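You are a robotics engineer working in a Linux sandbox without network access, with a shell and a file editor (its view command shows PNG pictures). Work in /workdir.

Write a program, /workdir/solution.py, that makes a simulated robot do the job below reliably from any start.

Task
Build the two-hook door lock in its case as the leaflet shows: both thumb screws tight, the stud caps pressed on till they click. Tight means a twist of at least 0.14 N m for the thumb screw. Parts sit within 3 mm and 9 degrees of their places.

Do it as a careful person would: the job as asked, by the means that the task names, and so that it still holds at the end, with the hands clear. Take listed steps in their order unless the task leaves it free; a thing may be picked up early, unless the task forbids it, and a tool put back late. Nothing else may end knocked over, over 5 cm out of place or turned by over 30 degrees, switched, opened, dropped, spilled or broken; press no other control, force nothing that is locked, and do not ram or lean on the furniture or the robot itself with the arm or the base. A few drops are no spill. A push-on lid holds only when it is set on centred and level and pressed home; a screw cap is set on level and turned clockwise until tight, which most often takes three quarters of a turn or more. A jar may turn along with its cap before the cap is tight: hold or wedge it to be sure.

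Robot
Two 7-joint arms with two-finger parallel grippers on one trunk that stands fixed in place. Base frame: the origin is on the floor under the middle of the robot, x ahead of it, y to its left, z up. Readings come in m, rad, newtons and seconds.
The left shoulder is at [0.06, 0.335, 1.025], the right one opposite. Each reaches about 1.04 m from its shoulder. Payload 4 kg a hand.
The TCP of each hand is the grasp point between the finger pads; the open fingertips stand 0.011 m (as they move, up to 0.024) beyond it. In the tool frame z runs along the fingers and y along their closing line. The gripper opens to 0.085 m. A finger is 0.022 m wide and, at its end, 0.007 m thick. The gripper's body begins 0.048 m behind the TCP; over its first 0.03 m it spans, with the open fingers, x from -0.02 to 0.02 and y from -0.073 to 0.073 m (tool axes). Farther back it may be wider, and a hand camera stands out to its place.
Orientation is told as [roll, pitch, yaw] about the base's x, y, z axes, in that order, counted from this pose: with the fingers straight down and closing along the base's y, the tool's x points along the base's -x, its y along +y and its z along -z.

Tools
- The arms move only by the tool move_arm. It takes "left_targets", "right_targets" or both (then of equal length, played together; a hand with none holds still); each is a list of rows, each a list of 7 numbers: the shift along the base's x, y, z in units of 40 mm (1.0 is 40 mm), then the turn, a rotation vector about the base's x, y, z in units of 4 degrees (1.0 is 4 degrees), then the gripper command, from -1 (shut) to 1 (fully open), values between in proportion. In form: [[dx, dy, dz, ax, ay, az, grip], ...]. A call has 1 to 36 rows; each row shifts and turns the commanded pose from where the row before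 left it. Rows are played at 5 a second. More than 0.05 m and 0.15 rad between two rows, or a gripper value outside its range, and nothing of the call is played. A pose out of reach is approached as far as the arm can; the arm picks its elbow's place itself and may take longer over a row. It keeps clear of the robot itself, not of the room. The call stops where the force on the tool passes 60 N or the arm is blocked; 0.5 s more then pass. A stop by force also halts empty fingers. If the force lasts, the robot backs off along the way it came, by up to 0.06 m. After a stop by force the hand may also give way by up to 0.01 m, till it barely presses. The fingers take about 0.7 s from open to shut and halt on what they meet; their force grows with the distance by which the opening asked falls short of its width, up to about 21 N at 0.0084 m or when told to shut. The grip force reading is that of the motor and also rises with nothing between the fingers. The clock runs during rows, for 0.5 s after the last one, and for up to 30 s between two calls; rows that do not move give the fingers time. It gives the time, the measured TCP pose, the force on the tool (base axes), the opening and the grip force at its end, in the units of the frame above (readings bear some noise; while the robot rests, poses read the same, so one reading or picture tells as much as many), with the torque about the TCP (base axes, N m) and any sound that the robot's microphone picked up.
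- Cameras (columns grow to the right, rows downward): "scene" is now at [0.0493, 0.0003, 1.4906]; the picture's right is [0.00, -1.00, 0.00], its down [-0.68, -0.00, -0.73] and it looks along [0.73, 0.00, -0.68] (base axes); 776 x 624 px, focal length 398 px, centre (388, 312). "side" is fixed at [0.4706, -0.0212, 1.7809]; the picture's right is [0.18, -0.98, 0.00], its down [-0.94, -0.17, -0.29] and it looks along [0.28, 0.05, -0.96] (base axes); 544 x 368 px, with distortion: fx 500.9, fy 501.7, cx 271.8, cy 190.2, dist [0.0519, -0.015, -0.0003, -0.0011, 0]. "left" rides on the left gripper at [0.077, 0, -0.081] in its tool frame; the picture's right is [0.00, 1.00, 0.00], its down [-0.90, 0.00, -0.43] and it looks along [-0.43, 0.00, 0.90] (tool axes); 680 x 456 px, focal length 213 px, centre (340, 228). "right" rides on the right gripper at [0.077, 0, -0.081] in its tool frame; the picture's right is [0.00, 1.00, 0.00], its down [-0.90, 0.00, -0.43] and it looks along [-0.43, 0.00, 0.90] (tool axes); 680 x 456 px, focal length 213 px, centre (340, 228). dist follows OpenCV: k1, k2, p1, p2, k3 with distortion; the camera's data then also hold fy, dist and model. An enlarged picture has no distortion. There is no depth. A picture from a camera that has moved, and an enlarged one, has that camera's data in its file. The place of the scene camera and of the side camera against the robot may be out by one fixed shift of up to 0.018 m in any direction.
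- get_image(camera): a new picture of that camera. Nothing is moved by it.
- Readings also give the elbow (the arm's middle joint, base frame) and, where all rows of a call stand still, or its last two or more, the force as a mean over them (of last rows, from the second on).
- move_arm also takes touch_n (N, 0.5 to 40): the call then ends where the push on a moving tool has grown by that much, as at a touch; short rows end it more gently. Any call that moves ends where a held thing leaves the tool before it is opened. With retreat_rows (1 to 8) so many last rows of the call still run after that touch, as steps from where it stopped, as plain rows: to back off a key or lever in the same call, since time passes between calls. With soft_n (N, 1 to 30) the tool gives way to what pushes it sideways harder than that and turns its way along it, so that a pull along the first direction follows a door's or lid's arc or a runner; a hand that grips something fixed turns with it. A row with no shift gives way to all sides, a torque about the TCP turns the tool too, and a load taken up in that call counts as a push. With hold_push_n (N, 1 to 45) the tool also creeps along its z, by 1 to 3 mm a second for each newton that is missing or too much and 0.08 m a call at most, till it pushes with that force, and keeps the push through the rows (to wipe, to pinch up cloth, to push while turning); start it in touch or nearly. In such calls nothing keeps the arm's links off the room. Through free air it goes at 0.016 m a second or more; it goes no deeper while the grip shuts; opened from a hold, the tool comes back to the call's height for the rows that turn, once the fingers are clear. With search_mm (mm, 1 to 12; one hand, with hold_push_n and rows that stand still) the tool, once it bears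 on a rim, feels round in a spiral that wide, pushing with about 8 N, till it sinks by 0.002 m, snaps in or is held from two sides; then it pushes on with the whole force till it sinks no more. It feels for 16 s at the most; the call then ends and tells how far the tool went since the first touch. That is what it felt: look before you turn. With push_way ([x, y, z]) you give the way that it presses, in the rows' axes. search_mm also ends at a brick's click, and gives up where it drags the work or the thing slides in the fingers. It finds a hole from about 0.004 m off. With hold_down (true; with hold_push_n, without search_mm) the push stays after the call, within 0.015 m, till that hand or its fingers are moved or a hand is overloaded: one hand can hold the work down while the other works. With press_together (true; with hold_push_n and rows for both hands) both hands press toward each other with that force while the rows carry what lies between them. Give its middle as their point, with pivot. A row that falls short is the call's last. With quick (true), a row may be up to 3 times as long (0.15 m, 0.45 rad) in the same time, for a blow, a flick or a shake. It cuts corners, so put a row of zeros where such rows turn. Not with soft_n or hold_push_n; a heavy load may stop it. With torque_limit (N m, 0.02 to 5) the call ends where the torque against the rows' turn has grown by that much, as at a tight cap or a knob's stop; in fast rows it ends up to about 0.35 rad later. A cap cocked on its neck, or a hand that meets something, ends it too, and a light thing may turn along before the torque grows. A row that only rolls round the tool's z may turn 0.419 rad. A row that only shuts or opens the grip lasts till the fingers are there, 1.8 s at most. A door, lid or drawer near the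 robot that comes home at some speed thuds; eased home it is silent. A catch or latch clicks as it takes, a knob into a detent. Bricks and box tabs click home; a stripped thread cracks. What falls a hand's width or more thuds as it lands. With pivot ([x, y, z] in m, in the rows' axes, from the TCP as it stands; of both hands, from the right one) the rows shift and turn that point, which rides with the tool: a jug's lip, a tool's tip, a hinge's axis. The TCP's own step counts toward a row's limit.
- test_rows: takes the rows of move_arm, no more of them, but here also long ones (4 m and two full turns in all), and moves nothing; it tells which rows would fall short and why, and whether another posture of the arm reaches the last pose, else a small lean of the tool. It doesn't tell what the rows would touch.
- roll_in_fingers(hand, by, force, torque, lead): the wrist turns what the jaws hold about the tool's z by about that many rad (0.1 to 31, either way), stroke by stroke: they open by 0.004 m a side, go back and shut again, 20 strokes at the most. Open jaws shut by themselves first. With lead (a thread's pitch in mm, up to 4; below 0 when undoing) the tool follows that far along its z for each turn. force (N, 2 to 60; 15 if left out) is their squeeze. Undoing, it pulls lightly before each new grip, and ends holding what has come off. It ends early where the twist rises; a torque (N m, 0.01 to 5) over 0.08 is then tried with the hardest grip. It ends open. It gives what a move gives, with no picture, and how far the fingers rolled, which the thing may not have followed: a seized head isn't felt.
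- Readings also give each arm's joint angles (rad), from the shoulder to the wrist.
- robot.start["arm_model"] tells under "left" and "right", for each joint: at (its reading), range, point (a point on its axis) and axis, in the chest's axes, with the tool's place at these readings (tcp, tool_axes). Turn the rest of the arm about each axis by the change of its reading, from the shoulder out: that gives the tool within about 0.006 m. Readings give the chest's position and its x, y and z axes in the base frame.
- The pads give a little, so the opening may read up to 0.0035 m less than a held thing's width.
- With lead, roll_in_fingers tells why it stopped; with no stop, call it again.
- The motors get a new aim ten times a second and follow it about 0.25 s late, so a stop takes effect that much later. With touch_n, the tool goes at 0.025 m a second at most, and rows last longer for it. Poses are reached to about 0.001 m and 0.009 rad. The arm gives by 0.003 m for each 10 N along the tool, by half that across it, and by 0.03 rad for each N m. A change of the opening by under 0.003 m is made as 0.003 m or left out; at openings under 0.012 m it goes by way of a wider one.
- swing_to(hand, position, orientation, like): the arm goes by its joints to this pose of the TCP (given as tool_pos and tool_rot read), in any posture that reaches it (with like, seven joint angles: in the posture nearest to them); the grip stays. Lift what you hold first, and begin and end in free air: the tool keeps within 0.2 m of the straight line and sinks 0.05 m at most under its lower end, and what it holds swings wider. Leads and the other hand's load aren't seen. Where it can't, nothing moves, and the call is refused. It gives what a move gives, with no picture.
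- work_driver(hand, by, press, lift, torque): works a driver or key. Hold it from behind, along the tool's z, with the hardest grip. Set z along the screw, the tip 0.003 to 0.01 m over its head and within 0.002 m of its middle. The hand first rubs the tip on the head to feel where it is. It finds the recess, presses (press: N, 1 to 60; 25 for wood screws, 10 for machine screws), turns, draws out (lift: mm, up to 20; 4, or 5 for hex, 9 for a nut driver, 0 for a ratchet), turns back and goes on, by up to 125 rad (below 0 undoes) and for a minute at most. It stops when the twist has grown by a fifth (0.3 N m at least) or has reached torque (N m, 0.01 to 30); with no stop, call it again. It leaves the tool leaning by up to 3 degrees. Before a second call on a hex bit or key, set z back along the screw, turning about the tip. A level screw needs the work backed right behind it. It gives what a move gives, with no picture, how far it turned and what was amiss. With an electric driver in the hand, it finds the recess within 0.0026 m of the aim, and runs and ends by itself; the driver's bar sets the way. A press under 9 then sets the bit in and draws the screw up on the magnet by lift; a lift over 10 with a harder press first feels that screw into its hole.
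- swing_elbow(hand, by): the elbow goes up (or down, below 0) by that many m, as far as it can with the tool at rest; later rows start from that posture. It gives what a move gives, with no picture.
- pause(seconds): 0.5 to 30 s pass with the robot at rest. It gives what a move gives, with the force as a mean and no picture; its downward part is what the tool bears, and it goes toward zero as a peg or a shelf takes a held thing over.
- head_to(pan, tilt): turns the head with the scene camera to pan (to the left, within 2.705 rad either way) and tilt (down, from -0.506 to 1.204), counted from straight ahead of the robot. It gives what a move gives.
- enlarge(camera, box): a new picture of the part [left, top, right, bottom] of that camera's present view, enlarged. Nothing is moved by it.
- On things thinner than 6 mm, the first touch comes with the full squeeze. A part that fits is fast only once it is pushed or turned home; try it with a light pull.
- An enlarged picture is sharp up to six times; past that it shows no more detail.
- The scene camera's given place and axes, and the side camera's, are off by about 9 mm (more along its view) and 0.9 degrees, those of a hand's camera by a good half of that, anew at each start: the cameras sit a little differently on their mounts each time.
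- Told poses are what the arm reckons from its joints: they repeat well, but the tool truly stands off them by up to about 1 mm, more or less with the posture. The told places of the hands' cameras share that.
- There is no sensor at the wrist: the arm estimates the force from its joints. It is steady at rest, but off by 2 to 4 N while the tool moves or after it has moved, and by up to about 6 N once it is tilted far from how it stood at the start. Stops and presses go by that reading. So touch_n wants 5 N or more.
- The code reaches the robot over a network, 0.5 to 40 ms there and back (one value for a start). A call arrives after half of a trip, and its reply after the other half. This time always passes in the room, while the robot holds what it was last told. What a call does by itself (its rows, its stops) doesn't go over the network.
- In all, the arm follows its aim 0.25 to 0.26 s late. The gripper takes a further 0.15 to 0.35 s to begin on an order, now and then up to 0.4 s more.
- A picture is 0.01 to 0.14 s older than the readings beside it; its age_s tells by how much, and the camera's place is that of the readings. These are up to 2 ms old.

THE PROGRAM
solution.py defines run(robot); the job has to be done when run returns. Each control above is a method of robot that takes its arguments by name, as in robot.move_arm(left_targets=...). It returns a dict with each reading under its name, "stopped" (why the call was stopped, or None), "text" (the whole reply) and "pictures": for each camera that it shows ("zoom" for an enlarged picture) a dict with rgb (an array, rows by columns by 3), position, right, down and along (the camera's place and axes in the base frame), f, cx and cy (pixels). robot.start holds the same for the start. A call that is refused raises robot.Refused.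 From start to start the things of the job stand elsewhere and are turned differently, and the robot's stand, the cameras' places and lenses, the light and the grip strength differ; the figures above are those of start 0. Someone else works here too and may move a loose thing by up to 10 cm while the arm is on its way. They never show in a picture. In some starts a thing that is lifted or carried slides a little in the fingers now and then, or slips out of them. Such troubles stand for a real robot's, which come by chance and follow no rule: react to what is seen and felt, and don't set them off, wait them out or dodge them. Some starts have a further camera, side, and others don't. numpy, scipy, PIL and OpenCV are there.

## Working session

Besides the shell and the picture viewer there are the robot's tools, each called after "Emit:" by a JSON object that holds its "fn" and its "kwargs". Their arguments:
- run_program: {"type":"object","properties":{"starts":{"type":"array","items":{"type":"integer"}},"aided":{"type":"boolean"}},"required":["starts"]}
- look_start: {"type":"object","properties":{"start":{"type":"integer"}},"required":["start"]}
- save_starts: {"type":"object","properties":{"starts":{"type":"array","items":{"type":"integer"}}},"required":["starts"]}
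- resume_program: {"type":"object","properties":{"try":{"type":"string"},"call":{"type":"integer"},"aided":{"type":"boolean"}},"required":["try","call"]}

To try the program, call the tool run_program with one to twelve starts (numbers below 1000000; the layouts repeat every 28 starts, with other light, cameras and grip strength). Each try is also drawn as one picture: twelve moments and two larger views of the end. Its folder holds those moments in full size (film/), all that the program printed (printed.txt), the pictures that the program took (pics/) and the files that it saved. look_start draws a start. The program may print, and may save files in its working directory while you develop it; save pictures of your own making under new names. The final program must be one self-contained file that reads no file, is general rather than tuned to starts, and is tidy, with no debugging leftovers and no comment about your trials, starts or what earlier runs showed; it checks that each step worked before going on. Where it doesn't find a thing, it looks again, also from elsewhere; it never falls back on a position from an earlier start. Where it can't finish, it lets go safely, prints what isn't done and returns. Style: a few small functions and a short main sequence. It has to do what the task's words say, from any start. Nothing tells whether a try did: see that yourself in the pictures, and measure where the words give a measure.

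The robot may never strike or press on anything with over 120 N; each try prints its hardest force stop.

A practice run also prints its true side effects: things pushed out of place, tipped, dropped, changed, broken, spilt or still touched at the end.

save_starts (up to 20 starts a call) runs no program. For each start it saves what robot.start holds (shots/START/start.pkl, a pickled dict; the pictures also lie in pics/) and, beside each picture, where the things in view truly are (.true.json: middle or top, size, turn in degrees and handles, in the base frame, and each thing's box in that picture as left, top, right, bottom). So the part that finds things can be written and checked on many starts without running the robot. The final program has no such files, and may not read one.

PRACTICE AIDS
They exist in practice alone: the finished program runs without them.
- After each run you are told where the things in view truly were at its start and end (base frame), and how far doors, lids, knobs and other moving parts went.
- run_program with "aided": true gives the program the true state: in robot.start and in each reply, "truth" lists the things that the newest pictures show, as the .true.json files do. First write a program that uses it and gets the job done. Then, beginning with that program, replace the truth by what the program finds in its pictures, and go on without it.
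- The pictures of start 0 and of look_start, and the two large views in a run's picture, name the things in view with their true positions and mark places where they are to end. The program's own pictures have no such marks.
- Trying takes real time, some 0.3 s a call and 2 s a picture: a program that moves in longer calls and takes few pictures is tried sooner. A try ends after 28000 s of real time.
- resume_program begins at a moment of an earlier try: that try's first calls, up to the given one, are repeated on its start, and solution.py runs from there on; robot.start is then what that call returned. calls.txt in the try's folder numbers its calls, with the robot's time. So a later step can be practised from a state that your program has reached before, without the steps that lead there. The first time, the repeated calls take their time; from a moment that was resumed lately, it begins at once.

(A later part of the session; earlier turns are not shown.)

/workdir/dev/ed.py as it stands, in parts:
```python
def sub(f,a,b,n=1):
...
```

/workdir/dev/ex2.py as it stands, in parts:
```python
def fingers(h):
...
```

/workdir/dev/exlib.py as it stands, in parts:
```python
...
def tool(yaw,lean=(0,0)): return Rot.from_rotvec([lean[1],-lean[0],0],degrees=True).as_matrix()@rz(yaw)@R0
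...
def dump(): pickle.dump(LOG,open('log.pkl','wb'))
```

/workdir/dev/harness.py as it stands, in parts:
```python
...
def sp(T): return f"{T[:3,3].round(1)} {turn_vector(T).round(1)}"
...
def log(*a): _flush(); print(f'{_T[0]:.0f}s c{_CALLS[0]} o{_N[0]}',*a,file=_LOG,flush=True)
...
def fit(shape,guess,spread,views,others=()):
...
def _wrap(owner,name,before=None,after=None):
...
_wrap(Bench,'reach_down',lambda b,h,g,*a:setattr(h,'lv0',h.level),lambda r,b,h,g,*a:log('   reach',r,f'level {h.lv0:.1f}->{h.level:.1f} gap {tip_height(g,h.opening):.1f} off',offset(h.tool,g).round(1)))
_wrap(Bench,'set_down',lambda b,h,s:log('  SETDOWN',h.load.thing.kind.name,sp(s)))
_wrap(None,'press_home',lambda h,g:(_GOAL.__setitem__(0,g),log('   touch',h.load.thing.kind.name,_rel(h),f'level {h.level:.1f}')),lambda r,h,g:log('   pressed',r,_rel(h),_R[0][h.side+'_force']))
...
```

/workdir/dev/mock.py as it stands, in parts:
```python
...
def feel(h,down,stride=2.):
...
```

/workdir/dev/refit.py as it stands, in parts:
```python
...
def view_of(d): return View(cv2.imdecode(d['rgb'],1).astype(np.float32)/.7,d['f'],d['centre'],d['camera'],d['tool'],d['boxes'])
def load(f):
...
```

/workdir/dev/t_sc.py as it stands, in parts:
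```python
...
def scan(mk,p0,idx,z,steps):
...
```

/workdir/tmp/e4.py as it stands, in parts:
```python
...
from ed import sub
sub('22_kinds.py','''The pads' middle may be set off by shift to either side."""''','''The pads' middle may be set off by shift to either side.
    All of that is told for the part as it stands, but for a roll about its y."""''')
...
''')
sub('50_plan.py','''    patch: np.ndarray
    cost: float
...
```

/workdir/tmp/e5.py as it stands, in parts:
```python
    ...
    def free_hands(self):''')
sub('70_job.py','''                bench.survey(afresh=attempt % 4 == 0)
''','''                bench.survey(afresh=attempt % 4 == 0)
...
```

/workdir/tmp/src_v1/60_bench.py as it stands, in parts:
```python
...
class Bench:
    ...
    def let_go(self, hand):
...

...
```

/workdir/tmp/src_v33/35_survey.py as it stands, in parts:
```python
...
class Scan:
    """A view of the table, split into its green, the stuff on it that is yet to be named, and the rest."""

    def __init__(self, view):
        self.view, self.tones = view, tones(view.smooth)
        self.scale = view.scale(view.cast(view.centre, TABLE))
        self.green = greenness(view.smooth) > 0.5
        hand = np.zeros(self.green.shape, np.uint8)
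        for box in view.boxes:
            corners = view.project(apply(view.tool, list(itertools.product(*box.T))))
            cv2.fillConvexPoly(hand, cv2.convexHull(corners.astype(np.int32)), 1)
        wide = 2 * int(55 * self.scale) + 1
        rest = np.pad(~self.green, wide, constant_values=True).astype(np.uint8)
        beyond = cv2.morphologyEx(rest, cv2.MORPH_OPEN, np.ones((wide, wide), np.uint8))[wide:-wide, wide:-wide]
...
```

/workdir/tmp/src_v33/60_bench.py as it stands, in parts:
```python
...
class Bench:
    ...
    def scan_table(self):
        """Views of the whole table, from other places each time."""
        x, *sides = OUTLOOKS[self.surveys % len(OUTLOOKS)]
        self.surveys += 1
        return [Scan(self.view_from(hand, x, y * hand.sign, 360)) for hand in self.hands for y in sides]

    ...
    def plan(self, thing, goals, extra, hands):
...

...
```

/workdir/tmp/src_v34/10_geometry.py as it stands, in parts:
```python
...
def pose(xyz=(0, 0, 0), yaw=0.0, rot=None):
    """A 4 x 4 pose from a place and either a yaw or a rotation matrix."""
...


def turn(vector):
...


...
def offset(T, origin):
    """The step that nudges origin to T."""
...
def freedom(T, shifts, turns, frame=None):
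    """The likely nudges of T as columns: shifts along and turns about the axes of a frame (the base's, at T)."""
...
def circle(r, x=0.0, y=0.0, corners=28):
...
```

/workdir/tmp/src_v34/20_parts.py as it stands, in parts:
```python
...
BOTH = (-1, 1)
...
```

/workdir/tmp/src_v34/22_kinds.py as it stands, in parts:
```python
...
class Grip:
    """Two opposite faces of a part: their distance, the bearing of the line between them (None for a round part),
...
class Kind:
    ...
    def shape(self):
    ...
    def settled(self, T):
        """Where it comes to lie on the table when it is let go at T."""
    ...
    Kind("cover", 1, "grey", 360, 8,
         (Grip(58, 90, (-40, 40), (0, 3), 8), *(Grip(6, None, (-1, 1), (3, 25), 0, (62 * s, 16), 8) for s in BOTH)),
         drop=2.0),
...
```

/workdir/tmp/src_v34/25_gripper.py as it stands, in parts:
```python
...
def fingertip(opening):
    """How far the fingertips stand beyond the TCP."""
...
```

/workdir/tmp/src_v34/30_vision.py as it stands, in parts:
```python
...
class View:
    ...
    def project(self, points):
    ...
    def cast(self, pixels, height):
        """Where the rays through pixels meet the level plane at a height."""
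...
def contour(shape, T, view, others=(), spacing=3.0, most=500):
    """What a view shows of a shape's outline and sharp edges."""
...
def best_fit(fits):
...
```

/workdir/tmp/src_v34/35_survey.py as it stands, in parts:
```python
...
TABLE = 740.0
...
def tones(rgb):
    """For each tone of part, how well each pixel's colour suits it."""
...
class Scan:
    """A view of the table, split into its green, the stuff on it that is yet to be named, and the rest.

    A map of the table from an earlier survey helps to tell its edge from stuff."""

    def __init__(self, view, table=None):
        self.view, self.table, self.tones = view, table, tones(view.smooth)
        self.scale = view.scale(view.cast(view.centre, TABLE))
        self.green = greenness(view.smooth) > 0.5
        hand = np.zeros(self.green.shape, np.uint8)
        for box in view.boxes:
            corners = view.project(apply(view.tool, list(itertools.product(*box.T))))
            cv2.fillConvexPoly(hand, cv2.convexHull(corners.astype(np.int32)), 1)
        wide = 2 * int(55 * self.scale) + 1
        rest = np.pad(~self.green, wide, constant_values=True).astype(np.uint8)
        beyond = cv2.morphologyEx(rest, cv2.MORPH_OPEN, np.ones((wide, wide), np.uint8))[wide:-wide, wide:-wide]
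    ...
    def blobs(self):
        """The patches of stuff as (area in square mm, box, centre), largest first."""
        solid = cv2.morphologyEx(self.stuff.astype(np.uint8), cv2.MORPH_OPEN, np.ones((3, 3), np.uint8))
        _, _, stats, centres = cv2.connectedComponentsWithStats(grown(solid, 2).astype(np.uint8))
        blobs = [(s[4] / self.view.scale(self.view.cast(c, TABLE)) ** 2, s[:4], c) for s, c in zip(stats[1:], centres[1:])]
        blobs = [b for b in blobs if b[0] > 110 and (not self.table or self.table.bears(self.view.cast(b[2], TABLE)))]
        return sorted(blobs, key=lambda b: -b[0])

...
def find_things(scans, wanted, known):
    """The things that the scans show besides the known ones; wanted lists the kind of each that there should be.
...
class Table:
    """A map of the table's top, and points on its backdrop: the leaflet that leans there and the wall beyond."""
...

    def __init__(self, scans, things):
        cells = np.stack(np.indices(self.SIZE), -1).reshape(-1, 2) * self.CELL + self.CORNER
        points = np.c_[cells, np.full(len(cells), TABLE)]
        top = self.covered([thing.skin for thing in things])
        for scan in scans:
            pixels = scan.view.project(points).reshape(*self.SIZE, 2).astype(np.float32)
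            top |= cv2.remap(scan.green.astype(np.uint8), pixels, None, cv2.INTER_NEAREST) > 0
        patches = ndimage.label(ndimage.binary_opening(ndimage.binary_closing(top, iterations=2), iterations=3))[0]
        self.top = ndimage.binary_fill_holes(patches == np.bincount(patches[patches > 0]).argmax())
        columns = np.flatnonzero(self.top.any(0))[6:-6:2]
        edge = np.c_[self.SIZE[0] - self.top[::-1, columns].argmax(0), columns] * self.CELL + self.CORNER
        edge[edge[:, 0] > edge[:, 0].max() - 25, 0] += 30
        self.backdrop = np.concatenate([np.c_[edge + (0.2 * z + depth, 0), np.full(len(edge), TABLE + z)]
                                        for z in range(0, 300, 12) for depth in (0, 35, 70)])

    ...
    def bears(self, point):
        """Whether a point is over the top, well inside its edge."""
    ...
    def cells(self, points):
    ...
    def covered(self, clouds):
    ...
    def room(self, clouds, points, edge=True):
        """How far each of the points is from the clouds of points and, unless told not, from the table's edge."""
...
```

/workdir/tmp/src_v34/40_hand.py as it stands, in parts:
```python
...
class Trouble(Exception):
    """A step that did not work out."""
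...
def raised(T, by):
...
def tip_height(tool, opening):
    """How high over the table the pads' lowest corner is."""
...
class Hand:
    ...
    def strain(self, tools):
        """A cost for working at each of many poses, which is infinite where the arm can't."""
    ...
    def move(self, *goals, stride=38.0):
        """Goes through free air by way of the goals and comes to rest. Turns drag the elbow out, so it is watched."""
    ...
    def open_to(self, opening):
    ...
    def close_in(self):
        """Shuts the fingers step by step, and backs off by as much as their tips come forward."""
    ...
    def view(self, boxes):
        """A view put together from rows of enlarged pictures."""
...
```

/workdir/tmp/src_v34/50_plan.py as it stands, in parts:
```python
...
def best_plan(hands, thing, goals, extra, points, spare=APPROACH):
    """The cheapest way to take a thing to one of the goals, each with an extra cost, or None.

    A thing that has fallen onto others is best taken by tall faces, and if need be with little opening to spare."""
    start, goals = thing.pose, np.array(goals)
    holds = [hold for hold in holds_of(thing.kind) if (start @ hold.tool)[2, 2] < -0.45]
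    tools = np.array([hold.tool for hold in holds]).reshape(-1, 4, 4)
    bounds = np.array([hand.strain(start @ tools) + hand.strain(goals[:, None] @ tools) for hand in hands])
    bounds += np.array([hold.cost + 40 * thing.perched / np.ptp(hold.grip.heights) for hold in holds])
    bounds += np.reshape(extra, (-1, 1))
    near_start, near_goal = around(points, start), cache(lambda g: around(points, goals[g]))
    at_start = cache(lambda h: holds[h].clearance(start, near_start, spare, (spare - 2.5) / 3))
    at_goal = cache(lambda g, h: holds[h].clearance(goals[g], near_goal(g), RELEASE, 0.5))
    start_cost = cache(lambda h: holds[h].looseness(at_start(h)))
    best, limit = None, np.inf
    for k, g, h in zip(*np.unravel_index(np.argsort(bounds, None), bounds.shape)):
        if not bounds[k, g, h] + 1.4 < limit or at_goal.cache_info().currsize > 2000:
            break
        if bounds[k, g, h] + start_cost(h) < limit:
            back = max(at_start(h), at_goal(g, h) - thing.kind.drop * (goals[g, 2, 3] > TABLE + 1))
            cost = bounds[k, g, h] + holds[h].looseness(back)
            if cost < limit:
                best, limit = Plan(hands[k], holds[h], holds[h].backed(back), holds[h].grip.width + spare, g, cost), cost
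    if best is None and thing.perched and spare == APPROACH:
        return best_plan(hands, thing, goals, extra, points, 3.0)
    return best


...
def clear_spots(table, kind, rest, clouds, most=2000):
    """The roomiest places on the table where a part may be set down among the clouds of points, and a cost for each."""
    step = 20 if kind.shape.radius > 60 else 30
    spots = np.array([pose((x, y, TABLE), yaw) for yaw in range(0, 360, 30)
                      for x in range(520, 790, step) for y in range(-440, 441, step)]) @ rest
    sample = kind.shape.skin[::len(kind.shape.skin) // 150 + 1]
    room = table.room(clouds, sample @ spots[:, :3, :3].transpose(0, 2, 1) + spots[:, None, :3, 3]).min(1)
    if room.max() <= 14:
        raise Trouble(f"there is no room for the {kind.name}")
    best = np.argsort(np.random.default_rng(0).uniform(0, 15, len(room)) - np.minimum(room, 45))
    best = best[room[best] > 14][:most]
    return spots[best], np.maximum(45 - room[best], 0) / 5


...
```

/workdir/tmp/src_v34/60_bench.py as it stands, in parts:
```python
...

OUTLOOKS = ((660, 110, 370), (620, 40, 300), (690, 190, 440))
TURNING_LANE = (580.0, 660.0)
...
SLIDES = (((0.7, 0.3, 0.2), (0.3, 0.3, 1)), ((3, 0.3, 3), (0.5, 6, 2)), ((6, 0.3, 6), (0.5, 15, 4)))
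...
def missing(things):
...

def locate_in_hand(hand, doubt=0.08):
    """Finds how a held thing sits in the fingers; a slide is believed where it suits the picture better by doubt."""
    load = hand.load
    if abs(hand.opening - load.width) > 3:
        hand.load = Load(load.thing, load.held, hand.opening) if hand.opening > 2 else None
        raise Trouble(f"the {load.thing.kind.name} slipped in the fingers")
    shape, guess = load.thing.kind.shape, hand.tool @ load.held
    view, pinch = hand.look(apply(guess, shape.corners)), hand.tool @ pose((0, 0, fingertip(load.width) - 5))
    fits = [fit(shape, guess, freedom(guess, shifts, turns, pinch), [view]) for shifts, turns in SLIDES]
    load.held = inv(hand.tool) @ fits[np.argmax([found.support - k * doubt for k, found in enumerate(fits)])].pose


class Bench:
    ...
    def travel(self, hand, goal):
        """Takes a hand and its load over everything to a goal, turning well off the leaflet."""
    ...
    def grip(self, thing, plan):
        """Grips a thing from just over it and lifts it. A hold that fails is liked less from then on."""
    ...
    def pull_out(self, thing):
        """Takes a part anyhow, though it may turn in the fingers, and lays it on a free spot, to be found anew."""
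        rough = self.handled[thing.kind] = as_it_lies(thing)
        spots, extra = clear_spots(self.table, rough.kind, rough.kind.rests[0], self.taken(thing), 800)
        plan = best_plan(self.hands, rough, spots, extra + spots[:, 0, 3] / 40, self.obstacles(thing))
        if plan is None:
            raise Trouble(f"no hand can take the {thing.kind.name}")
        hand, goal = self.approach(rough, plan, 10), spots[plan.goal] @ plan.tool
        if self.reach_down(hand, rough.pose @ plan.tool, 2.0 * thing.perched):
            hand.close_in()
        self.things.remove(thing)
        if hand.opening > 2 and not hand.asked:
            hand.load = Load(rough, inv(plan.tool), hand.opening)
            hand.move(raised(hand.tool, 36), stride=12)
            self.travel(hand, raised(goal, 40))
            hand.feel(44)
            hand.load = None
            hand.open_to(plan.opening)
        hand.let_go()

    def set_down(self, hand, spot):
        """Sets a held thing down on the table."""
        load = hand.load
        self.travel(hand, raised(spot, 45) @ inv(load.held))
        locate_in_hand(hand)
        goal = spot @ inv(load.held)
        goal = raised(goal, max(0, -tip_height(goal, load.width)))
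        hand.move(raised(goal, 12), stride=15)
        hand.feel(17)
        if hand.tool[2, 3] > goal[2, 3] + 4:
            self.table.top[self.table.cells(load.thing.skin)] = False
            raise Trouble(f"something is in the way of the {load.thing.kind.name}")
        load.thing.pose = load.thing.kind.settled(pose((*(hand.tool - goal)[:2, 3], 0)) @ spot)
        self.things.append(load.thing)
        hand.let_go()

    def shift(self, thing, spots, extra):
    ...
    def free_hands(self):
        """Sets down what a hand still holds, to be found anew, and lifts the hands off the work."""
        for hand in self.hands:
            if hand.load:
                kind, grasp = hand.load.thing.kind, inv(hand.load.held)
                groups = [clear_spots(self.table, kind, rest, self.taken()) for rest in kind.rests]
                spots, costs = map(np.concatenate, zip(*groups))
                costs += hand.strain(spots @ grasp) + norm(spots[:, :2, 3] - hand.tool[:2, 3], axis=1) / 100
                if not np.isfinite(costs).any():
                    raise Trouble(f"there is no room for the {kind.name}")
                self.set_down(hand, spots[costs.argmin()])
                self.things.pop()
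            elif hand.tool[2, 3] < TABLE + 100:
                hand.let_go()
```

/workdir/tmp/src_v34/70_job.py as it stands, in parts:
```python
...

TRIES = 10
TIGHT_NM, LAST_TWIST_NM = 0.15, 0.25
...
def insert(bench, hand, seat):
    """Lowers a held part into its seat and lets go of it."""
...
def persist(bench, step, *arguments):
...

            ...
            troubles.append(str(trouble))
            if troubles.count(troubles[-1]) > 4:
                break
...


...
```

```bash
cd /workdir && sed -n '/PULLOUT/,/STEP 18/p' runs/026_start53/log.txt | cut -c1-220 | head -90
```

```text
1253s c518 o76 PULLOUT backplate [ 871.2 -383.6  740. ] [ -0.   -0.  -99.2]
1272s c525 o76    reach True level 0.0->0.0 gap 3.6 off [-0.2 -0.1 -0.3  0.1 -0.1  0. ]
1280s c532 o76   text: move_arm stopped in row 2 (right hand): the held thing left the tool; the commanded pose is now the measured one
1291s c542 o76    shut 0.0
1294s c544 o76 TROUBLE the backplate could not be taken as it lay
1314s c570 o76 SURVEY wanted ['backplate'] found [('backplate', '[ 873.4 -384.2  740. ] [  -0.    -0.  -107.5]')]
1321s c585 o77 SEARCH backplate [ 873. -384.] gain 14.9 (array([ 871.7, -384.3,  746.3]), array([ 0.  , -0.01,  1.  ]), -107) 20s
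1321s c585 o77 PICK backplate [ 871.6 -384.3  740. ] [   0.    -0.  -107.3]
1321s c585 o77 PULLOUT backplate [ 871.6 -384.3  740. ] [   0.    -0.  -107.3]
1365s c594 o77    reach True level 0.0->0.5 gap 2.3 off [ 0.3 -0.  -0.3 -0.1 -0.  -0.4]
1374s c601 o77   text: move_arm stopped in row 3 (right hand): the held thing left the tool; the commanded pose is now the measured one
1385s c611 o77    shut 0.0
1389s c613 o77 TROUBLE the backplate could not be taken as it lay
1416s c639 o77 SURVEY wanted ['backplate'] found [('backplate', '[ 872.  -384.2  740. ] [  -0.    -0.  -116.9]')]
1423s c654 o78 SEARCH backplate [ 872. -384.] gain 16.1 (array([ 870.1, -384. ,  746.2]), array([0.  , 0.01, 1.  ]), -117) 21s
1423s c654 o78 PICK backplate [ 870.2 -384.   740. ] [  -0.    0. -117.]
1423s c654 o78 PULLOUT backplate [ 870.2 -384.   740. ] [  -0.    0. -117.]
1463s c660 o78    reach True level 0.0->0.5 gap 2.2 off [-0.4 -0.6  0.1 -0.   0.  -0.1]
1469s c665 o78   text: move_arm stopped in row 3 (right hand): the held thing left the tool; the commanded pose is now the measured one
1480s c675 o78    shut 0.0
1484s c677 o78 TROUBLE the backplate could not be taken as it lay
1524s c711 o78 SURVEY wanted ['backplate'] found [('backplate', '[ 864.8 -392.4  740. ] [  -0.    -0.  -126.8]')]
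1531s c726 o79 SEARCH backplate [ 865. -392.] gain 18.6 (array([ 870.6, -382.1,  745.7]), array([-0.01,  0.02,  1.  ]), -127) 19s
1531s c726 o79 PICK backplate [ 870.7 -382.1  740. ] [   0.    -0.  -126.7]
1531s c726 o79 PULLOUT backplate [ 870.7 -382.1  740. ] [   0.    -0.  -126.7]
1558s c729 o79    reach True level 0.0->0.0 gap 3.3 off [-0.3  0.3  0.6 -0.2 -0.  -0.1]
1565s c735 o79   text: move_arm stopped in row 1 (right hand): the held thing left the tool; the commanded pose is now the measured one
1567s c736 o79   text: move_arm stopped in row 3 (right hand): the held thing left the tool; the commanded pose is now the measured one
1581s c748 o79    shut 0.0
1583s c749 o79   text: move_arm stopped in row 3 (right hand): the held thing left the tool; the commanded pose is now the measured one
1584s c750 o79 TROUBLE the backplate could not be taken as it lay
1598s c765 o79    tuck left [ 205.  391. 1415.]
1603s c776 o79 SURVEY wanted 9 found 9
1616s c781 o80    fit locate cap 0.71 [-0.2 -0.4  0.   0.   0.   0. ] | 0.69 [ -0.2   0.7  12.  180.   -0.8  -0. ]
1622s c786 o81    fit locate backplate 0.91 [-1.9  0.6  0.   0.   0.  -0.1] | 0.91 [-1.9  0.6  0.   0.   0.  -0.1]
1631s c803 o82 SEARCH spindle [ 787. -356.] gain 9.7 (array([ 785.8, -355.1,  767.3]), array([ 0., -0.,  1.]), 90) 15s
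1655s c807 o83    fit locate handle 0.80 [-1.9  1.4  0.   0.   0.   0. ] | 0.81 [-1.9  1.4  0.   0.   0.  -0. ]
1663s c811 o84    fit locate lever 0.64 [-1.3  0.5  0.   0.   0.  -0.2] | 0.64 [ -1.    0.8  16.  105.9 145.5  -0. ]
1668s c814 o85    fit locate cylinder 0.69 [-1.1  0.9  0.   0.   0.  -0. ] | 0.71 [  -1.1    1.2  -22.  -147.8 -102.7   -0. ]
1680s c819 o86    fit locate cap 0.63 [-1.1  0.2  0.   0.   0.  -0.5] | 0.63 [-1.1  0.2  0.   0.   0.  -0.5]
1691s c831 o86    tuck left [ 204.  393. 1415.]
1697s c842 o86 SURVEY wanted ['spindle'] found [('spindle', '[ 787.5 -356.1  744. ] [ 0.   0.  89.6]')]
1704s c857 o87 SEARCH spindle [ 787. -356.] gain 9.1 (array([ 785.5, -355.5,  767.5]), array([0., 0., 1.]), 90) 15s
1704s c857 o87 PICK backplate [ 870.8 -381.2  740. ] [  -0.    -0.  -139.2]
1727s c862 o88    fit locate backplate 0.90 [ 0.1 -0.3  0.   0.   0.   0.1] | 0.90 [ 0.1 -0.3  0.   0.   0.   0.1]
1733s c865 o88    reach True level 0.0->0.4 gap 2.0 off [-0.7 -0.3 -0.6  0.  -0.  -0. ]
1734s c866 o88    shut 47.9
1736s c867 o88   picked right 48 open 47.9 cost 8.8 stance [ 867. -385.  800. -139.   30.    0.] goal [636.   36.4 764. ] [  0.    0.  120.9]
1754s c875 o89    fit locate_in_hand backplate 0.54 [ 0.4 -0.   0.5 -0.1  0.   0. ] | 0.86 [ 0.5 -0.   2.8  0.  -0.2  0.1] | 0.86 [ 0.5 -0.   2.9  0.  -0.2  0.1]
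1754s c876 o90    fit locate_lock lock 0.73 [ 0.  -0.   0.2 -0.  -0.  -0.1]
1761s c879 o90    touch backplate [ 0.7 -0.   1.3 -0.2  0.  -0. ] level 0.2
1762s c880 o90    pressed True [ 0.8 -0.1  1.3 -0.2  0.  -0. ] [-5.4, -2.0, 11.1]
1768s c884 o91    fit locate_lock lock 0.76 [-0.1  0.5  0.2 -0.  -0.  -0.1]
1768s c885 o92    fit inspect backplate 0.89 [-0.  -0.2  1.  -0.3 -0.3  0.1] | 0.74 [ 0.  -0.2  0.   0.   0.   0.2]
1768s c885 o92   VERIFY backplate 0.89 [-0.7 -0.1  1.  -0.1  0.4  0.4] level [-0.7 -0.1  0.5]
1768s c885 o92 STEP 18 fit_part spindle
```

```bash
cd /workdir && sed -n 1,60p src/10_geometry.py | grep -n "def " ; grep -n -A12 "^def freedom" src/*.py; grep -n -A10 "^def nudge" src/*.py; grep -n "Scan(\|Table(\|blobs(\|find_things" src/*.py dev/*.py
```

```text
3:def pose(xyz=(0, 0, 0), yaw=0.0, rot=None):
11:def turn(vector):
15:def turn_vector(rot):
19:def apply(T, points):
23:def nudge(T, step):
28:def offset(T, origin):
33:def freedom(T, shifts, turns, frame=None):
41:def unit(v):
45:def arccos(value):
49:def righting(up):
54:def heading(degrees):
58:def bearing(v):
src/10_geometry.py:33:def freedom(T, shifts, turns, frame=None):
src/10_geometry.py-34-    """The likely nudges of T as columns: shifts along and turns about the axes of a frame (the base's, at T)."""
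src/10_geometry.py-35-    frame = pose(T[:3, 3]) if frame is None else frame
src/10_geometry.py-36-    axes, arm = frame[:3, :3], T[:3, 3] - frame[:3, 3]
src/10_geometry.py-37-    swing = np.radians(np.cross(axes.T, arm).T)
src/10_geometry.py-38-    return np.block([[axes, swing], [np.zeros((3, 3)), axes]]) * np.r_[shifts, turns]
src/10_geometry.py-39-
src/10_geometry.py-40-
src/10_geometry.py-41-def unit(v):
src/10_geometry.py-42-    return v / np.maximum(norm(v, axis=-1, keepdims=True), 1e-9)
src/10_geometry.py-43-
src/10_geometry.py-44-
src/10_geometry.py-45-def arccos(value):
src/10_geometry.py:23:def nudge(T, step):
src/10_geometry.py-24-    """T shifted by step[:3] and turned about its own origin by step[3:]."""
src/10_geometry.py-25-    return pose(T[:3, 3] + step[:3], rot=turn(step[3:]) @ T[:3, :3])
src/10_geometry.py-26-
src/10_geometry.py-27-
src/10_geometry.py-28-def offset(T, origin):
src/10_geometry.py-29-    """The step that nudges origin to T."""
src/10_geometry.py-30-    return np.r_[T[:3, 3] - origin[:3, 3], turn_vector(T[:3, :3] @ origin[:3, :3].T)]
src/10_geometry.py-31-
src/10_geometry.py-32-
src/10_geometry.py-33-def freedom(T, shifts, turns, frame=None):
src/35_survey.py:58:    def blobs(self):
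src/35_survey.py:139:def find_things(scans, wanted, known):
src/35_survey.py:166:            for blob in scan.blobs():
src/60_bench.py:134:        return [Scan(self.view_from(hand, x, y * hand.sign, 360), self.table) for hand in self.hands for y in sides]
src/60_bench.py:143:        found = find_things(scans, wanted, known) if wanted else []
src/60_bench.py:148:        self.table = Table(scans, self.things)
dev/harness.py:73:_wrap(None,'find_things',None,lambda r,s,w,k:log('SURVEY wanted',len(w) if len(w)>6 else [x.name for x in w],'found',len(r) if len(r)>6 else [(t.kind.name,sp(t.pose)) for t in r]))
dev/t_sv.py:17:        V=survey_views(k); t0=time.time(); scans=[Scan(v) for v in V]; things=find_things(scans,ALL,[]); tb=Table(scans,things); out[k]=([(t.kind.name,t.pose) for t in things],tb.top,tb.backdrop)
dev/t_sv2.py:5:    d=pickle.load(open(f,'rb')); t0=time.time(); scans=[Scan(view_of(v)) for v in d['views']]; things=find_things(scans,ALL,[])
```

```bash
cd /workdir && cat dev/mock.py; grep -a -h "locate_in_hand" runs/02[2-6]*/log.txt | awk '{n=split($0,a,"|"); print}' | python -c "
import sys,re,collections
d=collections.defaultdict(list)
for l in sys.stdin:
    n=l.split('locate_in_hand ')[1].split()[0]; s=[float(x) for x in re.findall(r'(-?\d\.\d\d) \[',l)]; d[n].append(max(s))
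for n,v in d.items(): print(n,len(v),sorted(v)[:8])
"
```

```text
import sys; sys.path.insert(0,'/workdir/dev')
for f in sorted(__import__('glob').glob('/workdir/src/*.py')): exec(compile(open(f).read(),f,'exec'))
import pickle,time
np.set_printoptions(suppress=True,linewidth=200,precision=1)
FOUND=pickle.load(open('/workdir/dev/found.pkl','rb')); MOUNT=pickle.load(open('/workdir/dev/mounts.pkl','rb'))
G={}
class Fake:
    class Refused(Exception): pass
    def __init__(s):
        s.T={'left':tool_pose(431,160,1064,0),'right':tool_pose(500,-200,1013,0)}; s.o={'left':85.2,'right':85.2}; s.t=0; s.start=s.reply(); s.start['chest position']=[0,0,1.025]; s.hits=set()
    def reply(s,**k):
        r=dict(stopped=None); r.update(k)
        for side,T in s.T.items():
            r[side+'_tool_pos']=T[:3,3]/1e3; r[side+'_tool_rot']=Rotation.from_matrix(T[:3,:3]@DOWN).as_euler('xyz'); r[side+'_opening']=s.o[side]/1e3; r[side+'_joint angles']=[0]*7; r[side+'_elbow']=[.3,0,1.3]
        return r
    def check(s,side):
        b=G['bench']; h=b.hands[side=='right']; T=s.T[side]
        if not b.table or T[2,3]>TABLE+330: return
        for name,p in [(t.kind.name,t.skin) for t in b.things if norm(t.middle[:2]-T[:2,3])<300]+[('leaflet',b.table.backdrop)]:
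            q=apply(inv(T),p)
            for i,(lo,hi) in enumerate(gripper_boxes(s.o[side])):
                if np.all((q>lo+.3)&(q<hi-.3),1).any(): s.hits.add((name,i))
            if h.load and name!='leaflet':
                sh=h.load.thing.kind.shape; c=np.round((apply(inv(T@h.load.held),p)-sh.corner)/VOXEL).astype(int); c=c[np.all((c>=0)&(c<sh.core.shape),1)]
                if len(c) and sh.core[c[:,0],c[:,1],c[:,2]].sum()>3: s.hits.add((name,h.load.thing.kind.name))
        if tip_height(T,s.o[side])<-.3: s.hits.add(('table',0))
    def move_arm(s,left_targets=None,right_targets=None,**k):
        side='left' if left_targets else 'right'; rows=left_targets or right_targets; assert len(rows)<=36
        for r in rows:
            st=np.array(r[:6])*ROW_UNITS; assert norm(st[:3])<=50 and norm(st[3:])<=8.6,st; assert -1<=r[6]<=1
            s.T[side]=nudge(s.T[side],st); s.o[side]=(r[6]+1)/2*85.2 or G['width']; s.t+=.2
            if CHECK and norm(st)>0: s.check(side)
        s.t+=.5
        return s.reply(**({'heard':'snap'} if k.get('hold_push_n',0)>25 else {}))
    def swing_to(s,hand,position,orientation,like):
        s.T[hand]=tool_pose(*np.array(position)*1e3,np.degrees(orientation[2])); s.t+=5; return s.reply()
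    def roll_in_fingers(s,hand,**k): s.o[hand]=29.6; return s.reply(stopped='rose to the torque asked for')
def fit(shape,guess,spread,views,others=()): return Fit(guess,.8,100)
Hand.look=lambda *a:None
credit=lambda s,f,v:f.evidence
def gauge(h): h.mount=MOUNT[0,h.side]
Hand.gauge_camera=gauge
_feel=Hand.feel
def feel(h,down,stride=2.):
    who=sys._getframe(1).f_code.co_name
    _feel(h,down-{'reach_down':9*(stride==2),'set_down':5,'insert':4,'click_on':4}[who],stride); return stride==2
Hand.feel=feel
def survey(b,afresh=False):
    if b.table: return
    th,top,leaf=FOUND[G['k']]; b.things=[Thing(KINDS[n],T) for n,T in th]; b.table=Table.__new__(Table); b.table.top,b.table.backdrop=top.copy(),leaf
    for h in b.hands: h.bound=max(OWN_HALF_WIDTH,b.table.half_width(h.sign)-60)
Bench.survey=survey
_grip=Bench.grip
def grip(b,t,p):
    G['width']=p.hold.grip.width; s=p.hand.stance(t.pose@p.tool); G['out'].append(f"{t.kind.name[:4]}:{p.hand.side[0]}{p.hold.grip.width:g}/{s[4]:.0f}/{p.cost:.0f}"); _grip(b,t,p)
Bench.grip=grip
_sd=Bench.set_down
def sd(b,h,spot): G['out'][-1]+='>TABLE'+('' if spot[2,2]>.99 else '(lying)'); _sd(b,h,spot)
Bench.set_down=sd
_bi=Bench.__init__
def bi(b,r): _bi(b,r); G['bench']=b
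Bench.__init__=bi
_tg=tighten
def tighten(b,s): G['width']=19.8; _tg(b,s)
CHECK=True
if __name__=='__main__':
    for k in [int(a) for a in sys.argv[1:]] or FOUND:
        G.update(k=k,out=[]); r=Fake(); t0=time.time(); run(r); b=G['bench']
        print(k,'site',b.site[:2,3],f'{bearing(b.site[:,0]):.0f}',' '.join(G['out']),f'robot {r.t:.0f}s cpu {time.time()-t0:.0f}s',r.hits)
case 18 [0.57, 0.57, 0.58, 0.59, 0.59, 0.59, 0.59, 0.6]
plunger 19 [0.56, 0.56, 0.57, 0.58, 0.59, 0.59, 0.59, 0.6]
detent 17 [0.49, 0.58, 0.6, 0.61, 0.61, 0.64, 0.65, 0.66]
guide 32 [0.6, 0.63, 0.66, 0.66, 0.66, 0.67, 0.68, 0.69]
hub 39 [0.69, 0.71, 0.73, 0.73, 0.74, 0.74, 0.74, 0.75]
hook 33 [0.53, 0.6, 0.61, 0.63, 0.63, 0.64, 0.65, 0.65]
bar 13 [0.67, 0.74, 0.77, 0.78, 0.79, 0.8, 0.8, 0.81]
faceplate 18 [0.69, 0.76, 0.77, 0.77, 0.78, 0.81, 0.83, 0.85]
cover 20 [0.17, 0.21, 0.38, 0.48, 0.72, 0.73, 0.73, 0.75]
screw 28 [0.49, 0.53, 0.53, 0.53, 0.54, 0.55, 0.56, 0.57]
backplate 11 [0.82, 0.83, 0.83, 0.83, 0.84, 0.84, 0.85, 0.86]
spindle 17 [0.34, 0.47, 0.52, 0.56, 0.57, 0.6, 0.61, 0.61]
lever 11 [0.67, 0.68, 0.7, 0.7, 0.71, 0.71, 0.73, 0.74]
cylinder 12 [0.6, 0.62, 0.65, 0.66, 0.67, 0.67, 0.69, 0.72]
handle 11 [0.59, 0.6, 0.6, 0.63, 0.64, 0.65, 0.66, 0.69]
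cap 24 [0.47, 0.52, 0.56, 0.56, 0.57, 0.61, 0.61, 0.61]
```

```bash
cd /workdir && python - <<'E'
import sys; sys.path.insert(0,'dev')
from ed import sub
# in-hand swivel
sub('60_bench.py','''def locate_in_hand(hand, doubt=0.08):
    """Finds how a held thing sits in the fingers; a slide is believed where it suits the picture better by doubt."""
''','''def fit_held(shape, guess, pinch, view, doubt):
    """The fit of a held part; a slide is believed where it suits the view better by doubt. A long part may also swivel."""
    def swivelled(angle):
        T = pose(pinch[:3, 3], rot=turn(angle * guess[:3, 2])) @ pose(-pinch[:3, 3]) @ guess
        for wide in (1.0, 0.4):
            rival = fit(shape, T, wide * freedom(T, (4, 1, 8), (4, 8, 5), pinch), [view])
            T = rival.pose
        return rival

    fits = [fit(shape, guess, freedom(guess, shifts, turns, pinch), [view]) for shifts, turns in SLIDES]
    found = fits[np.argmax([rival.support - k * doubt for k, rival in enumerate(fits)])]
    if found.support < 0.55 and shape.radius > 30:
        rival = best_fit(map(swivelled, range(-40, 41, 8)))
        return rival if rival.support > found.support + 0.1 else found
    return found


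def locate_in_hand(hand, doubt=0.08):
    """Finds how a held thing sits in the fingers."""
''')
sub('60_bench.py','''    fits = [fit(shape, guess, freedom(guess, shifts, turns, pinch), [view]) for shifts, turns in SLIDES]
    load.held = inv(hand.tool) @ fits[np.argmax([found.support - k * doubt for k, found in enumerate(fits)])].pose
''','''    load.held = inv(hand.tool) @ fit_held(shape, guess, pinch, view, doubt).pose
''')
E
cat > dev/t_sw.py <<'E'
import sys; sys.path.insert(0,'/workdir/dev')
from refit import *
import time
ims=[]
for f in sys.argv[1:]:
    d=load(f); v=d['view']; t0=time.time(); pinch=v.tool@pose((0,0,fingertip(6)-5))
    r=fit_held(d['shape'],d['guess'],pinch,v,.08); print(f,round(r.support,2),(offset(r.pose,d['guess']).reshape(2,3)@v.tool[:3,:3]).round(1).ravel(),round(time.time()-t0,1))
    im=v.rgb[:,:,::-1].clip(0,255).astype(np.uint8).copy(); c=contour(d['shape'],r.pose,v,spacing=5,most=900)
    for u in v.project(c.points): cv2.circle(im,tuple(np.round(u).astype(int)),1,(255,0,255),-1)
    ims.append(im)
cv2.imwrite('tmp/m.png',np.vstack([np.hstack(ims[:2]),np.hstack(ims[2:4])]))
E
python dev/t_sw.py runs/023_start21/f053.pkl runs/024_start6/f052.pkl runs/026_start26/f055.pkl runs/026_start26/f056.pkl
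```

```text
runs/023_start21/f053.pkl 0.78 [-22.2  18.   18.5 -10.7  16.4 -30.3] 2.2
runs/024_start6/f052.pkl 0.54 [15.5 -3.3  5.5 -2.6  4.7 14.5] 1.6
runs/026_start26/f055.pkl 0.7 [-17.2   1.6   3.4   2.2  -4.8  13.9] 2.2
runs/026_start26/f056.pkl 0.61 [-3.3 -2.3  5.5  2.   0.1  1.7] 2.3
```

View /workdir/tmp/m.png

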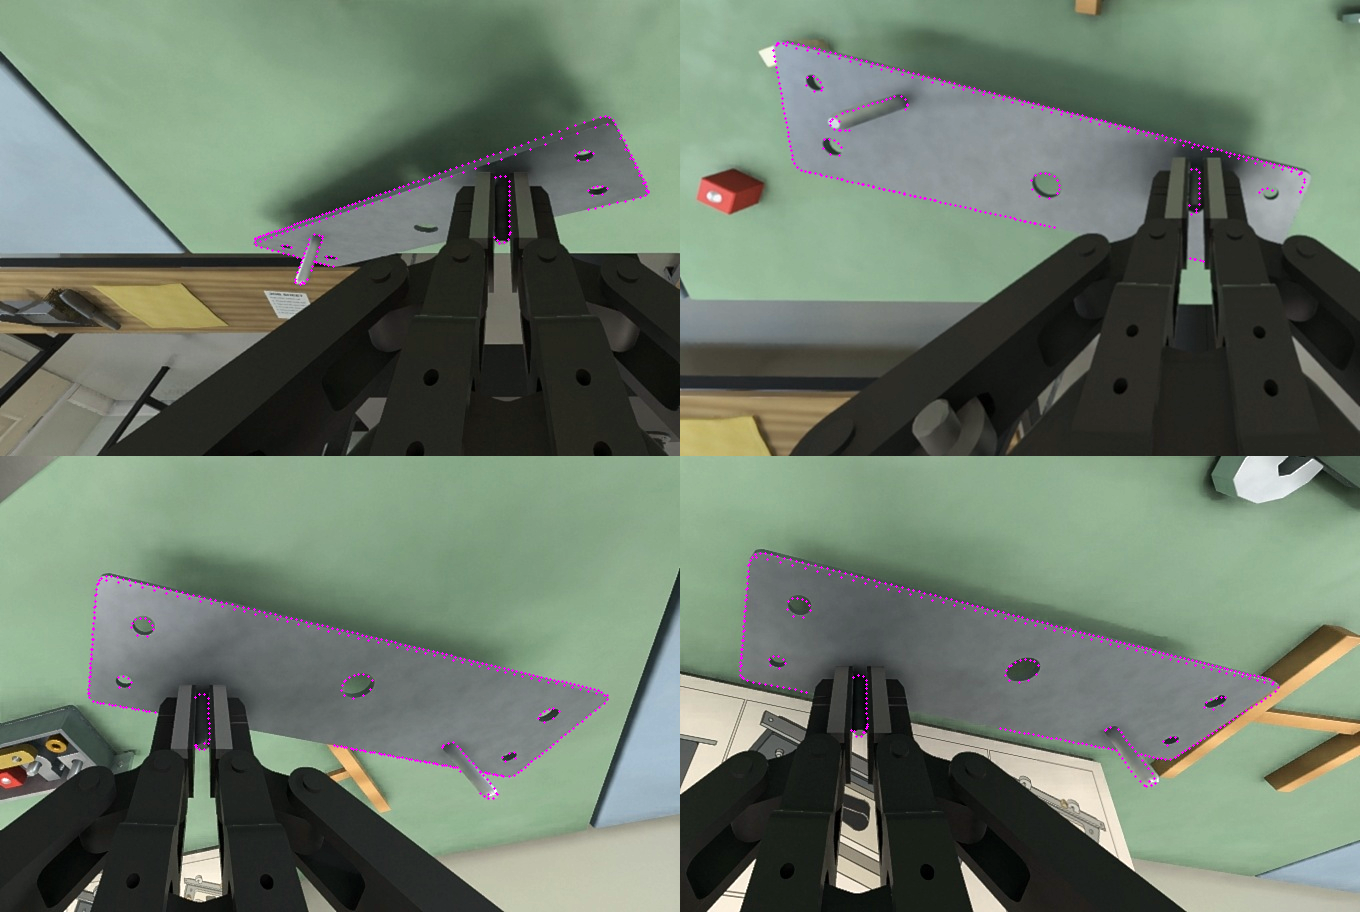

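```bash
cd /workdir && python - <<'E'
import sys; sys.path.insert(0,'dev')
from ed import sub
sub('22_kinds.py',"*(Grip(6, None, (-1, 1), (3, 25), 0, (62 * s, 16), 8) for s in BOTH))","*(Grip(6, 14 * s, (-1, 1), (3, 25), 0, (62 * s, 16), 8) for s in BOTH))")
sub('50_plan.py',"40 * thing.perched / np.ptp(hold.grip.heights)","40 * thing.perched / max(6, np.ptp(hold.grip.heights))")
sub('50_plan.py','''    if room.max() <= 14:
        raise Trouble(f"there is no room for the {kind.name}")
    best = np.argsort(np.random.default_rng(0).uniform(0, 15, len(room)) - np.minimum(room, 45))
    best = best[room[best] > 14][:most]
''','''    best = np.argsort(np.random.default_rng(0).uniform(0, 15, len(room)) - np.minimum(room, 45))
    best = best[room[best] > min(14, room.max() - 3)][:most]
''')
sub('35_survey.py','''    """A view of the table, split into its green, the stuff on it that is yet to be named, and the rest.

    A map of the table from an earlier survey helps to tell its edge from stuff."""

    def __init__(self, view, table=None):
        self.view, self.table, self.tones = view, table, tones(view.smooth)
''','''    """A view of the table, split into its green, the stuff on it that is yet to be named, and the rest."""

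    def __init__(self, view):
        self.view, self.tones = view, tones(view.smooth)
''')
sub('35_survey.py','''    def blobs(self):
        """The patches of stuff as (area in square mm, box, centre), largest first."""''','''    def blobs(self, table):
        """The patches of stuff as (area in square mm, box, centre), largest first; with a map, those on the table."""''')
sub('35_survey.py',"(not self.table or self.table.bears(self.view.cast(b[2], TABLE)))","(not table or table.bears(self.view.cast(b[2], TABLE)))")
sub('35_survey.py',"def find_things(scans, wanted, known):","def find_things(scans, wanted, known, table):")
sub('35_survey.py',"for blob in scan.blobs():","for blob in scan.blobs(table):")
sub('35_survey.py','''    def __init__(self, scans, things):
        cells''','''    def __init__(self, scans, things, earlier):
        cells''')
sub('35_survey.py',"        top = self.covered([thing.skin for thing in things])\n","        top = self.covered([thing.skin for thing in things]) | (earlier.top if earlier else False)\n")
sub('60_bench.py',"OUTLOOKS = ((660, 110, 370), (620, 40, 300), (690, 190, 440))","OUTLOOKS = ((660, 110, 370), (705, 190, 420), (620, 40, 300))")
sub('60_bench.py',"360), self.table) for hand","360)) for hand")
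sub('60_bench.py',"        found = find_things(scans, wanted, known) if wanted else []\n","        table = self.table and Table(scans, self.things, self.table)\n        found = find_things(scans, wanted, known, table) if wanted else []\n")
sub('60_bench.py',"self.table = Table(scans, self.things)\n","self.table = Table(scans, self.things, table)\n")
sub('60_bench.py','''            hand.close_in()
''','''            hand.open_to(plan.hold.grip.width)
            hand.close_in()
''')
sub('60_bench.py','''    def set_down(self, hand, spot):
        """Sets a held thing down on the table."""
        load = hand.load
        self.travel(hand, raised(spot, 45) @ inv(load.held))
        locate_in_hand(hand)
        goal = spot @ inv(load.held)
        goal = raised(goal, max(0, -tip_height(goal, load.width)))
        hand.move(raised(goal, 12), stride=15)
        hand.feel(17)
        if hand.tool[2, 3] > goal[2, 3] + 4:
            self.table.top[self.table.cells(load.thing.skin)] = False
            raise Trouble(f"something is in the way of the {load.thing.kind.name}")
        load.thing.pose = load.thing.kind.settled(pose((*(hand.tool - goal)[:2, 3], 0)) @ spot)
        self.things.append(load.thing)
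        hand.let_go()
''','''    def lower(self, hand, spot):
        """Lowers a held thing onto a spot till it touches, and tells by how much it misses the spot then."""
        load = hand.load
        self.travel(hand, raised(spot, 45) @ inv(load.held))
        locate_in_hand(hand)
        goal = spot @ inv(load.held)
        goal = raised(goal, max(0, -tip_height(goal, load.width)))
        hand.move(raised(goal, 12), stride=15)
        hand.feel(17)
        return (hand.tool - goal)[:3, 3]

    def set_down(self, hand, spot):
        """Sets a held thing down on the table. A long one may sag, and touch early."""
        thing, miss = hand.load.thing, self.lower(hand, spot)
        if miss[2] > 3 + thing.kind.shape.radius / 18:
            self.table.top[self.table.cells(thing.skin)] = False
            raise Trouble(f"something is in the way of the {thing.kind.name}")
        thing.pose = thing.kind.settled(pose(miss * (1, 1, 0)) @ spot)
        self.things.append(thing)
        hand.let_go()
''')
sub('60_bench.py','''                costs += hand.strain(spots @ grasp) + norm(spots[:, :2, 3] - hand.tool[:2, 3], axis=1) / 100
                if not np.isfinite(costs).any():
                    raise Trouble(f"there is no room for the {kind.name}")
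                self.set_down(hand, spots[costs.argmin()])
                self.things.pop()
            elif hand.tool[2, 3] < TABLE + 100:
                hand.let_go()''','''                costs += np.minimum(hand.strain(spots @ grasp), 50) + norm((spots - hand.tool)[:, :2, 3], axis=1) / 100
                self.lower(hand, spots[costs.argmin()])
            if hand.load or hand.tool[2, 3] < TABLE + 100:
                hand.let_go()''')
sub('70_job.py',"TRIES = 10","TRIES = 14")
sub('70_job.py',"troubles.count(troubles[-1]) > 4","troubles.count(troubles[-1]) > 7")
sub('../dev/harness.py',"lambda r,s,w,k:log('SURVEY","lambda r,s,w,k,t:log('SURVEY")
sub('../dev/harness.py',"_wrap(Bench,'set_down',lambda b,h,s:log('  SETDOWN',h.load.thing.kind.name,sp(s)))","_wrap(Bench,'lower',lambda b,h,s:log('  SETDOWN',h.load.thing.kind.name,sp(s)),lambda r,b,h,s:log('   lowered',r.round(1)))")
sub('../dev/mock.py',"'set_down':5","'lower':5")
E
cat > tmp/addfound.py <<'E'
import sys; sys.path.insert(0,'/workdir/dev')
from t_q2 import *
F=pickle.load(open('dev/found.pkl','rb'))
for f in sorted(glob.glob('runs/02[2356]_start*')):
    k=int(f.split('start')[-1])%28
    for c in sorted(glob.glob(f+'/ck_*')):
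        d=pickle.load(open(c,'rb'))
        if d.get('step')==3 and len(d['things'])>=21: F[k]=([(t['kind'],t['pose']) for t in d['things']],d['table']['top'],d['table']['backdrop'])
# layout 27 again, with the new survey code
scans=[Scan(view_of(v)) for v in pickle.load(open('runs/026_start27/s0056.pkl','rb'))['views']]
ALL=missing([]); th=find_things(scans,ALL,[],None); tb=Table(scans,th,None); print(len(th))
scans=[Scan(view_of(v)) for v in pickle.load(open('runs/026_start27/s0108.pkl','rb'))['views']]
tb=Table(scans,th,tb); new=find_things(scans,missing(th),th,tb); print([(t.kind.name,t.pose[:3,3],t.pose[2,:3]) for t in new]); th+=new; tb=Table(scans,th,tb)
F[27]=([(t.kind.name,t.pose) for t in th],tb.top,tb.backdrop)
print({k:len(v[0]) for k,v in sorted(F.items())}); pickle.dump(F,open('dev/found.pkl','wb'))
E
cp dev/found.pkl tmp/found_old.pkl; python tmp/addfound.py; sed -i "s/MOUNT\[0,h.side\]/MOUNT[0,h.side]/" dev/mock.py
```

```text
21
[('cap', array([ 924.15, -265.85,  740.  ]), array([0., 0., 1.]))]
{0: 22, 1: 22, 2: 22, 3: 22, 4: 22, 5: 22, 6: 22, 7: 22, 8: 22, 9: 22, 10: 22, 13: 22, 14: 22, 15: 22, 16: 22, 17: 22, 19: 22, 20: 21, 21: 22, 22: 22, 23: 22, 24: 22, 25: 22, 26: 22, 27: 22}
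```

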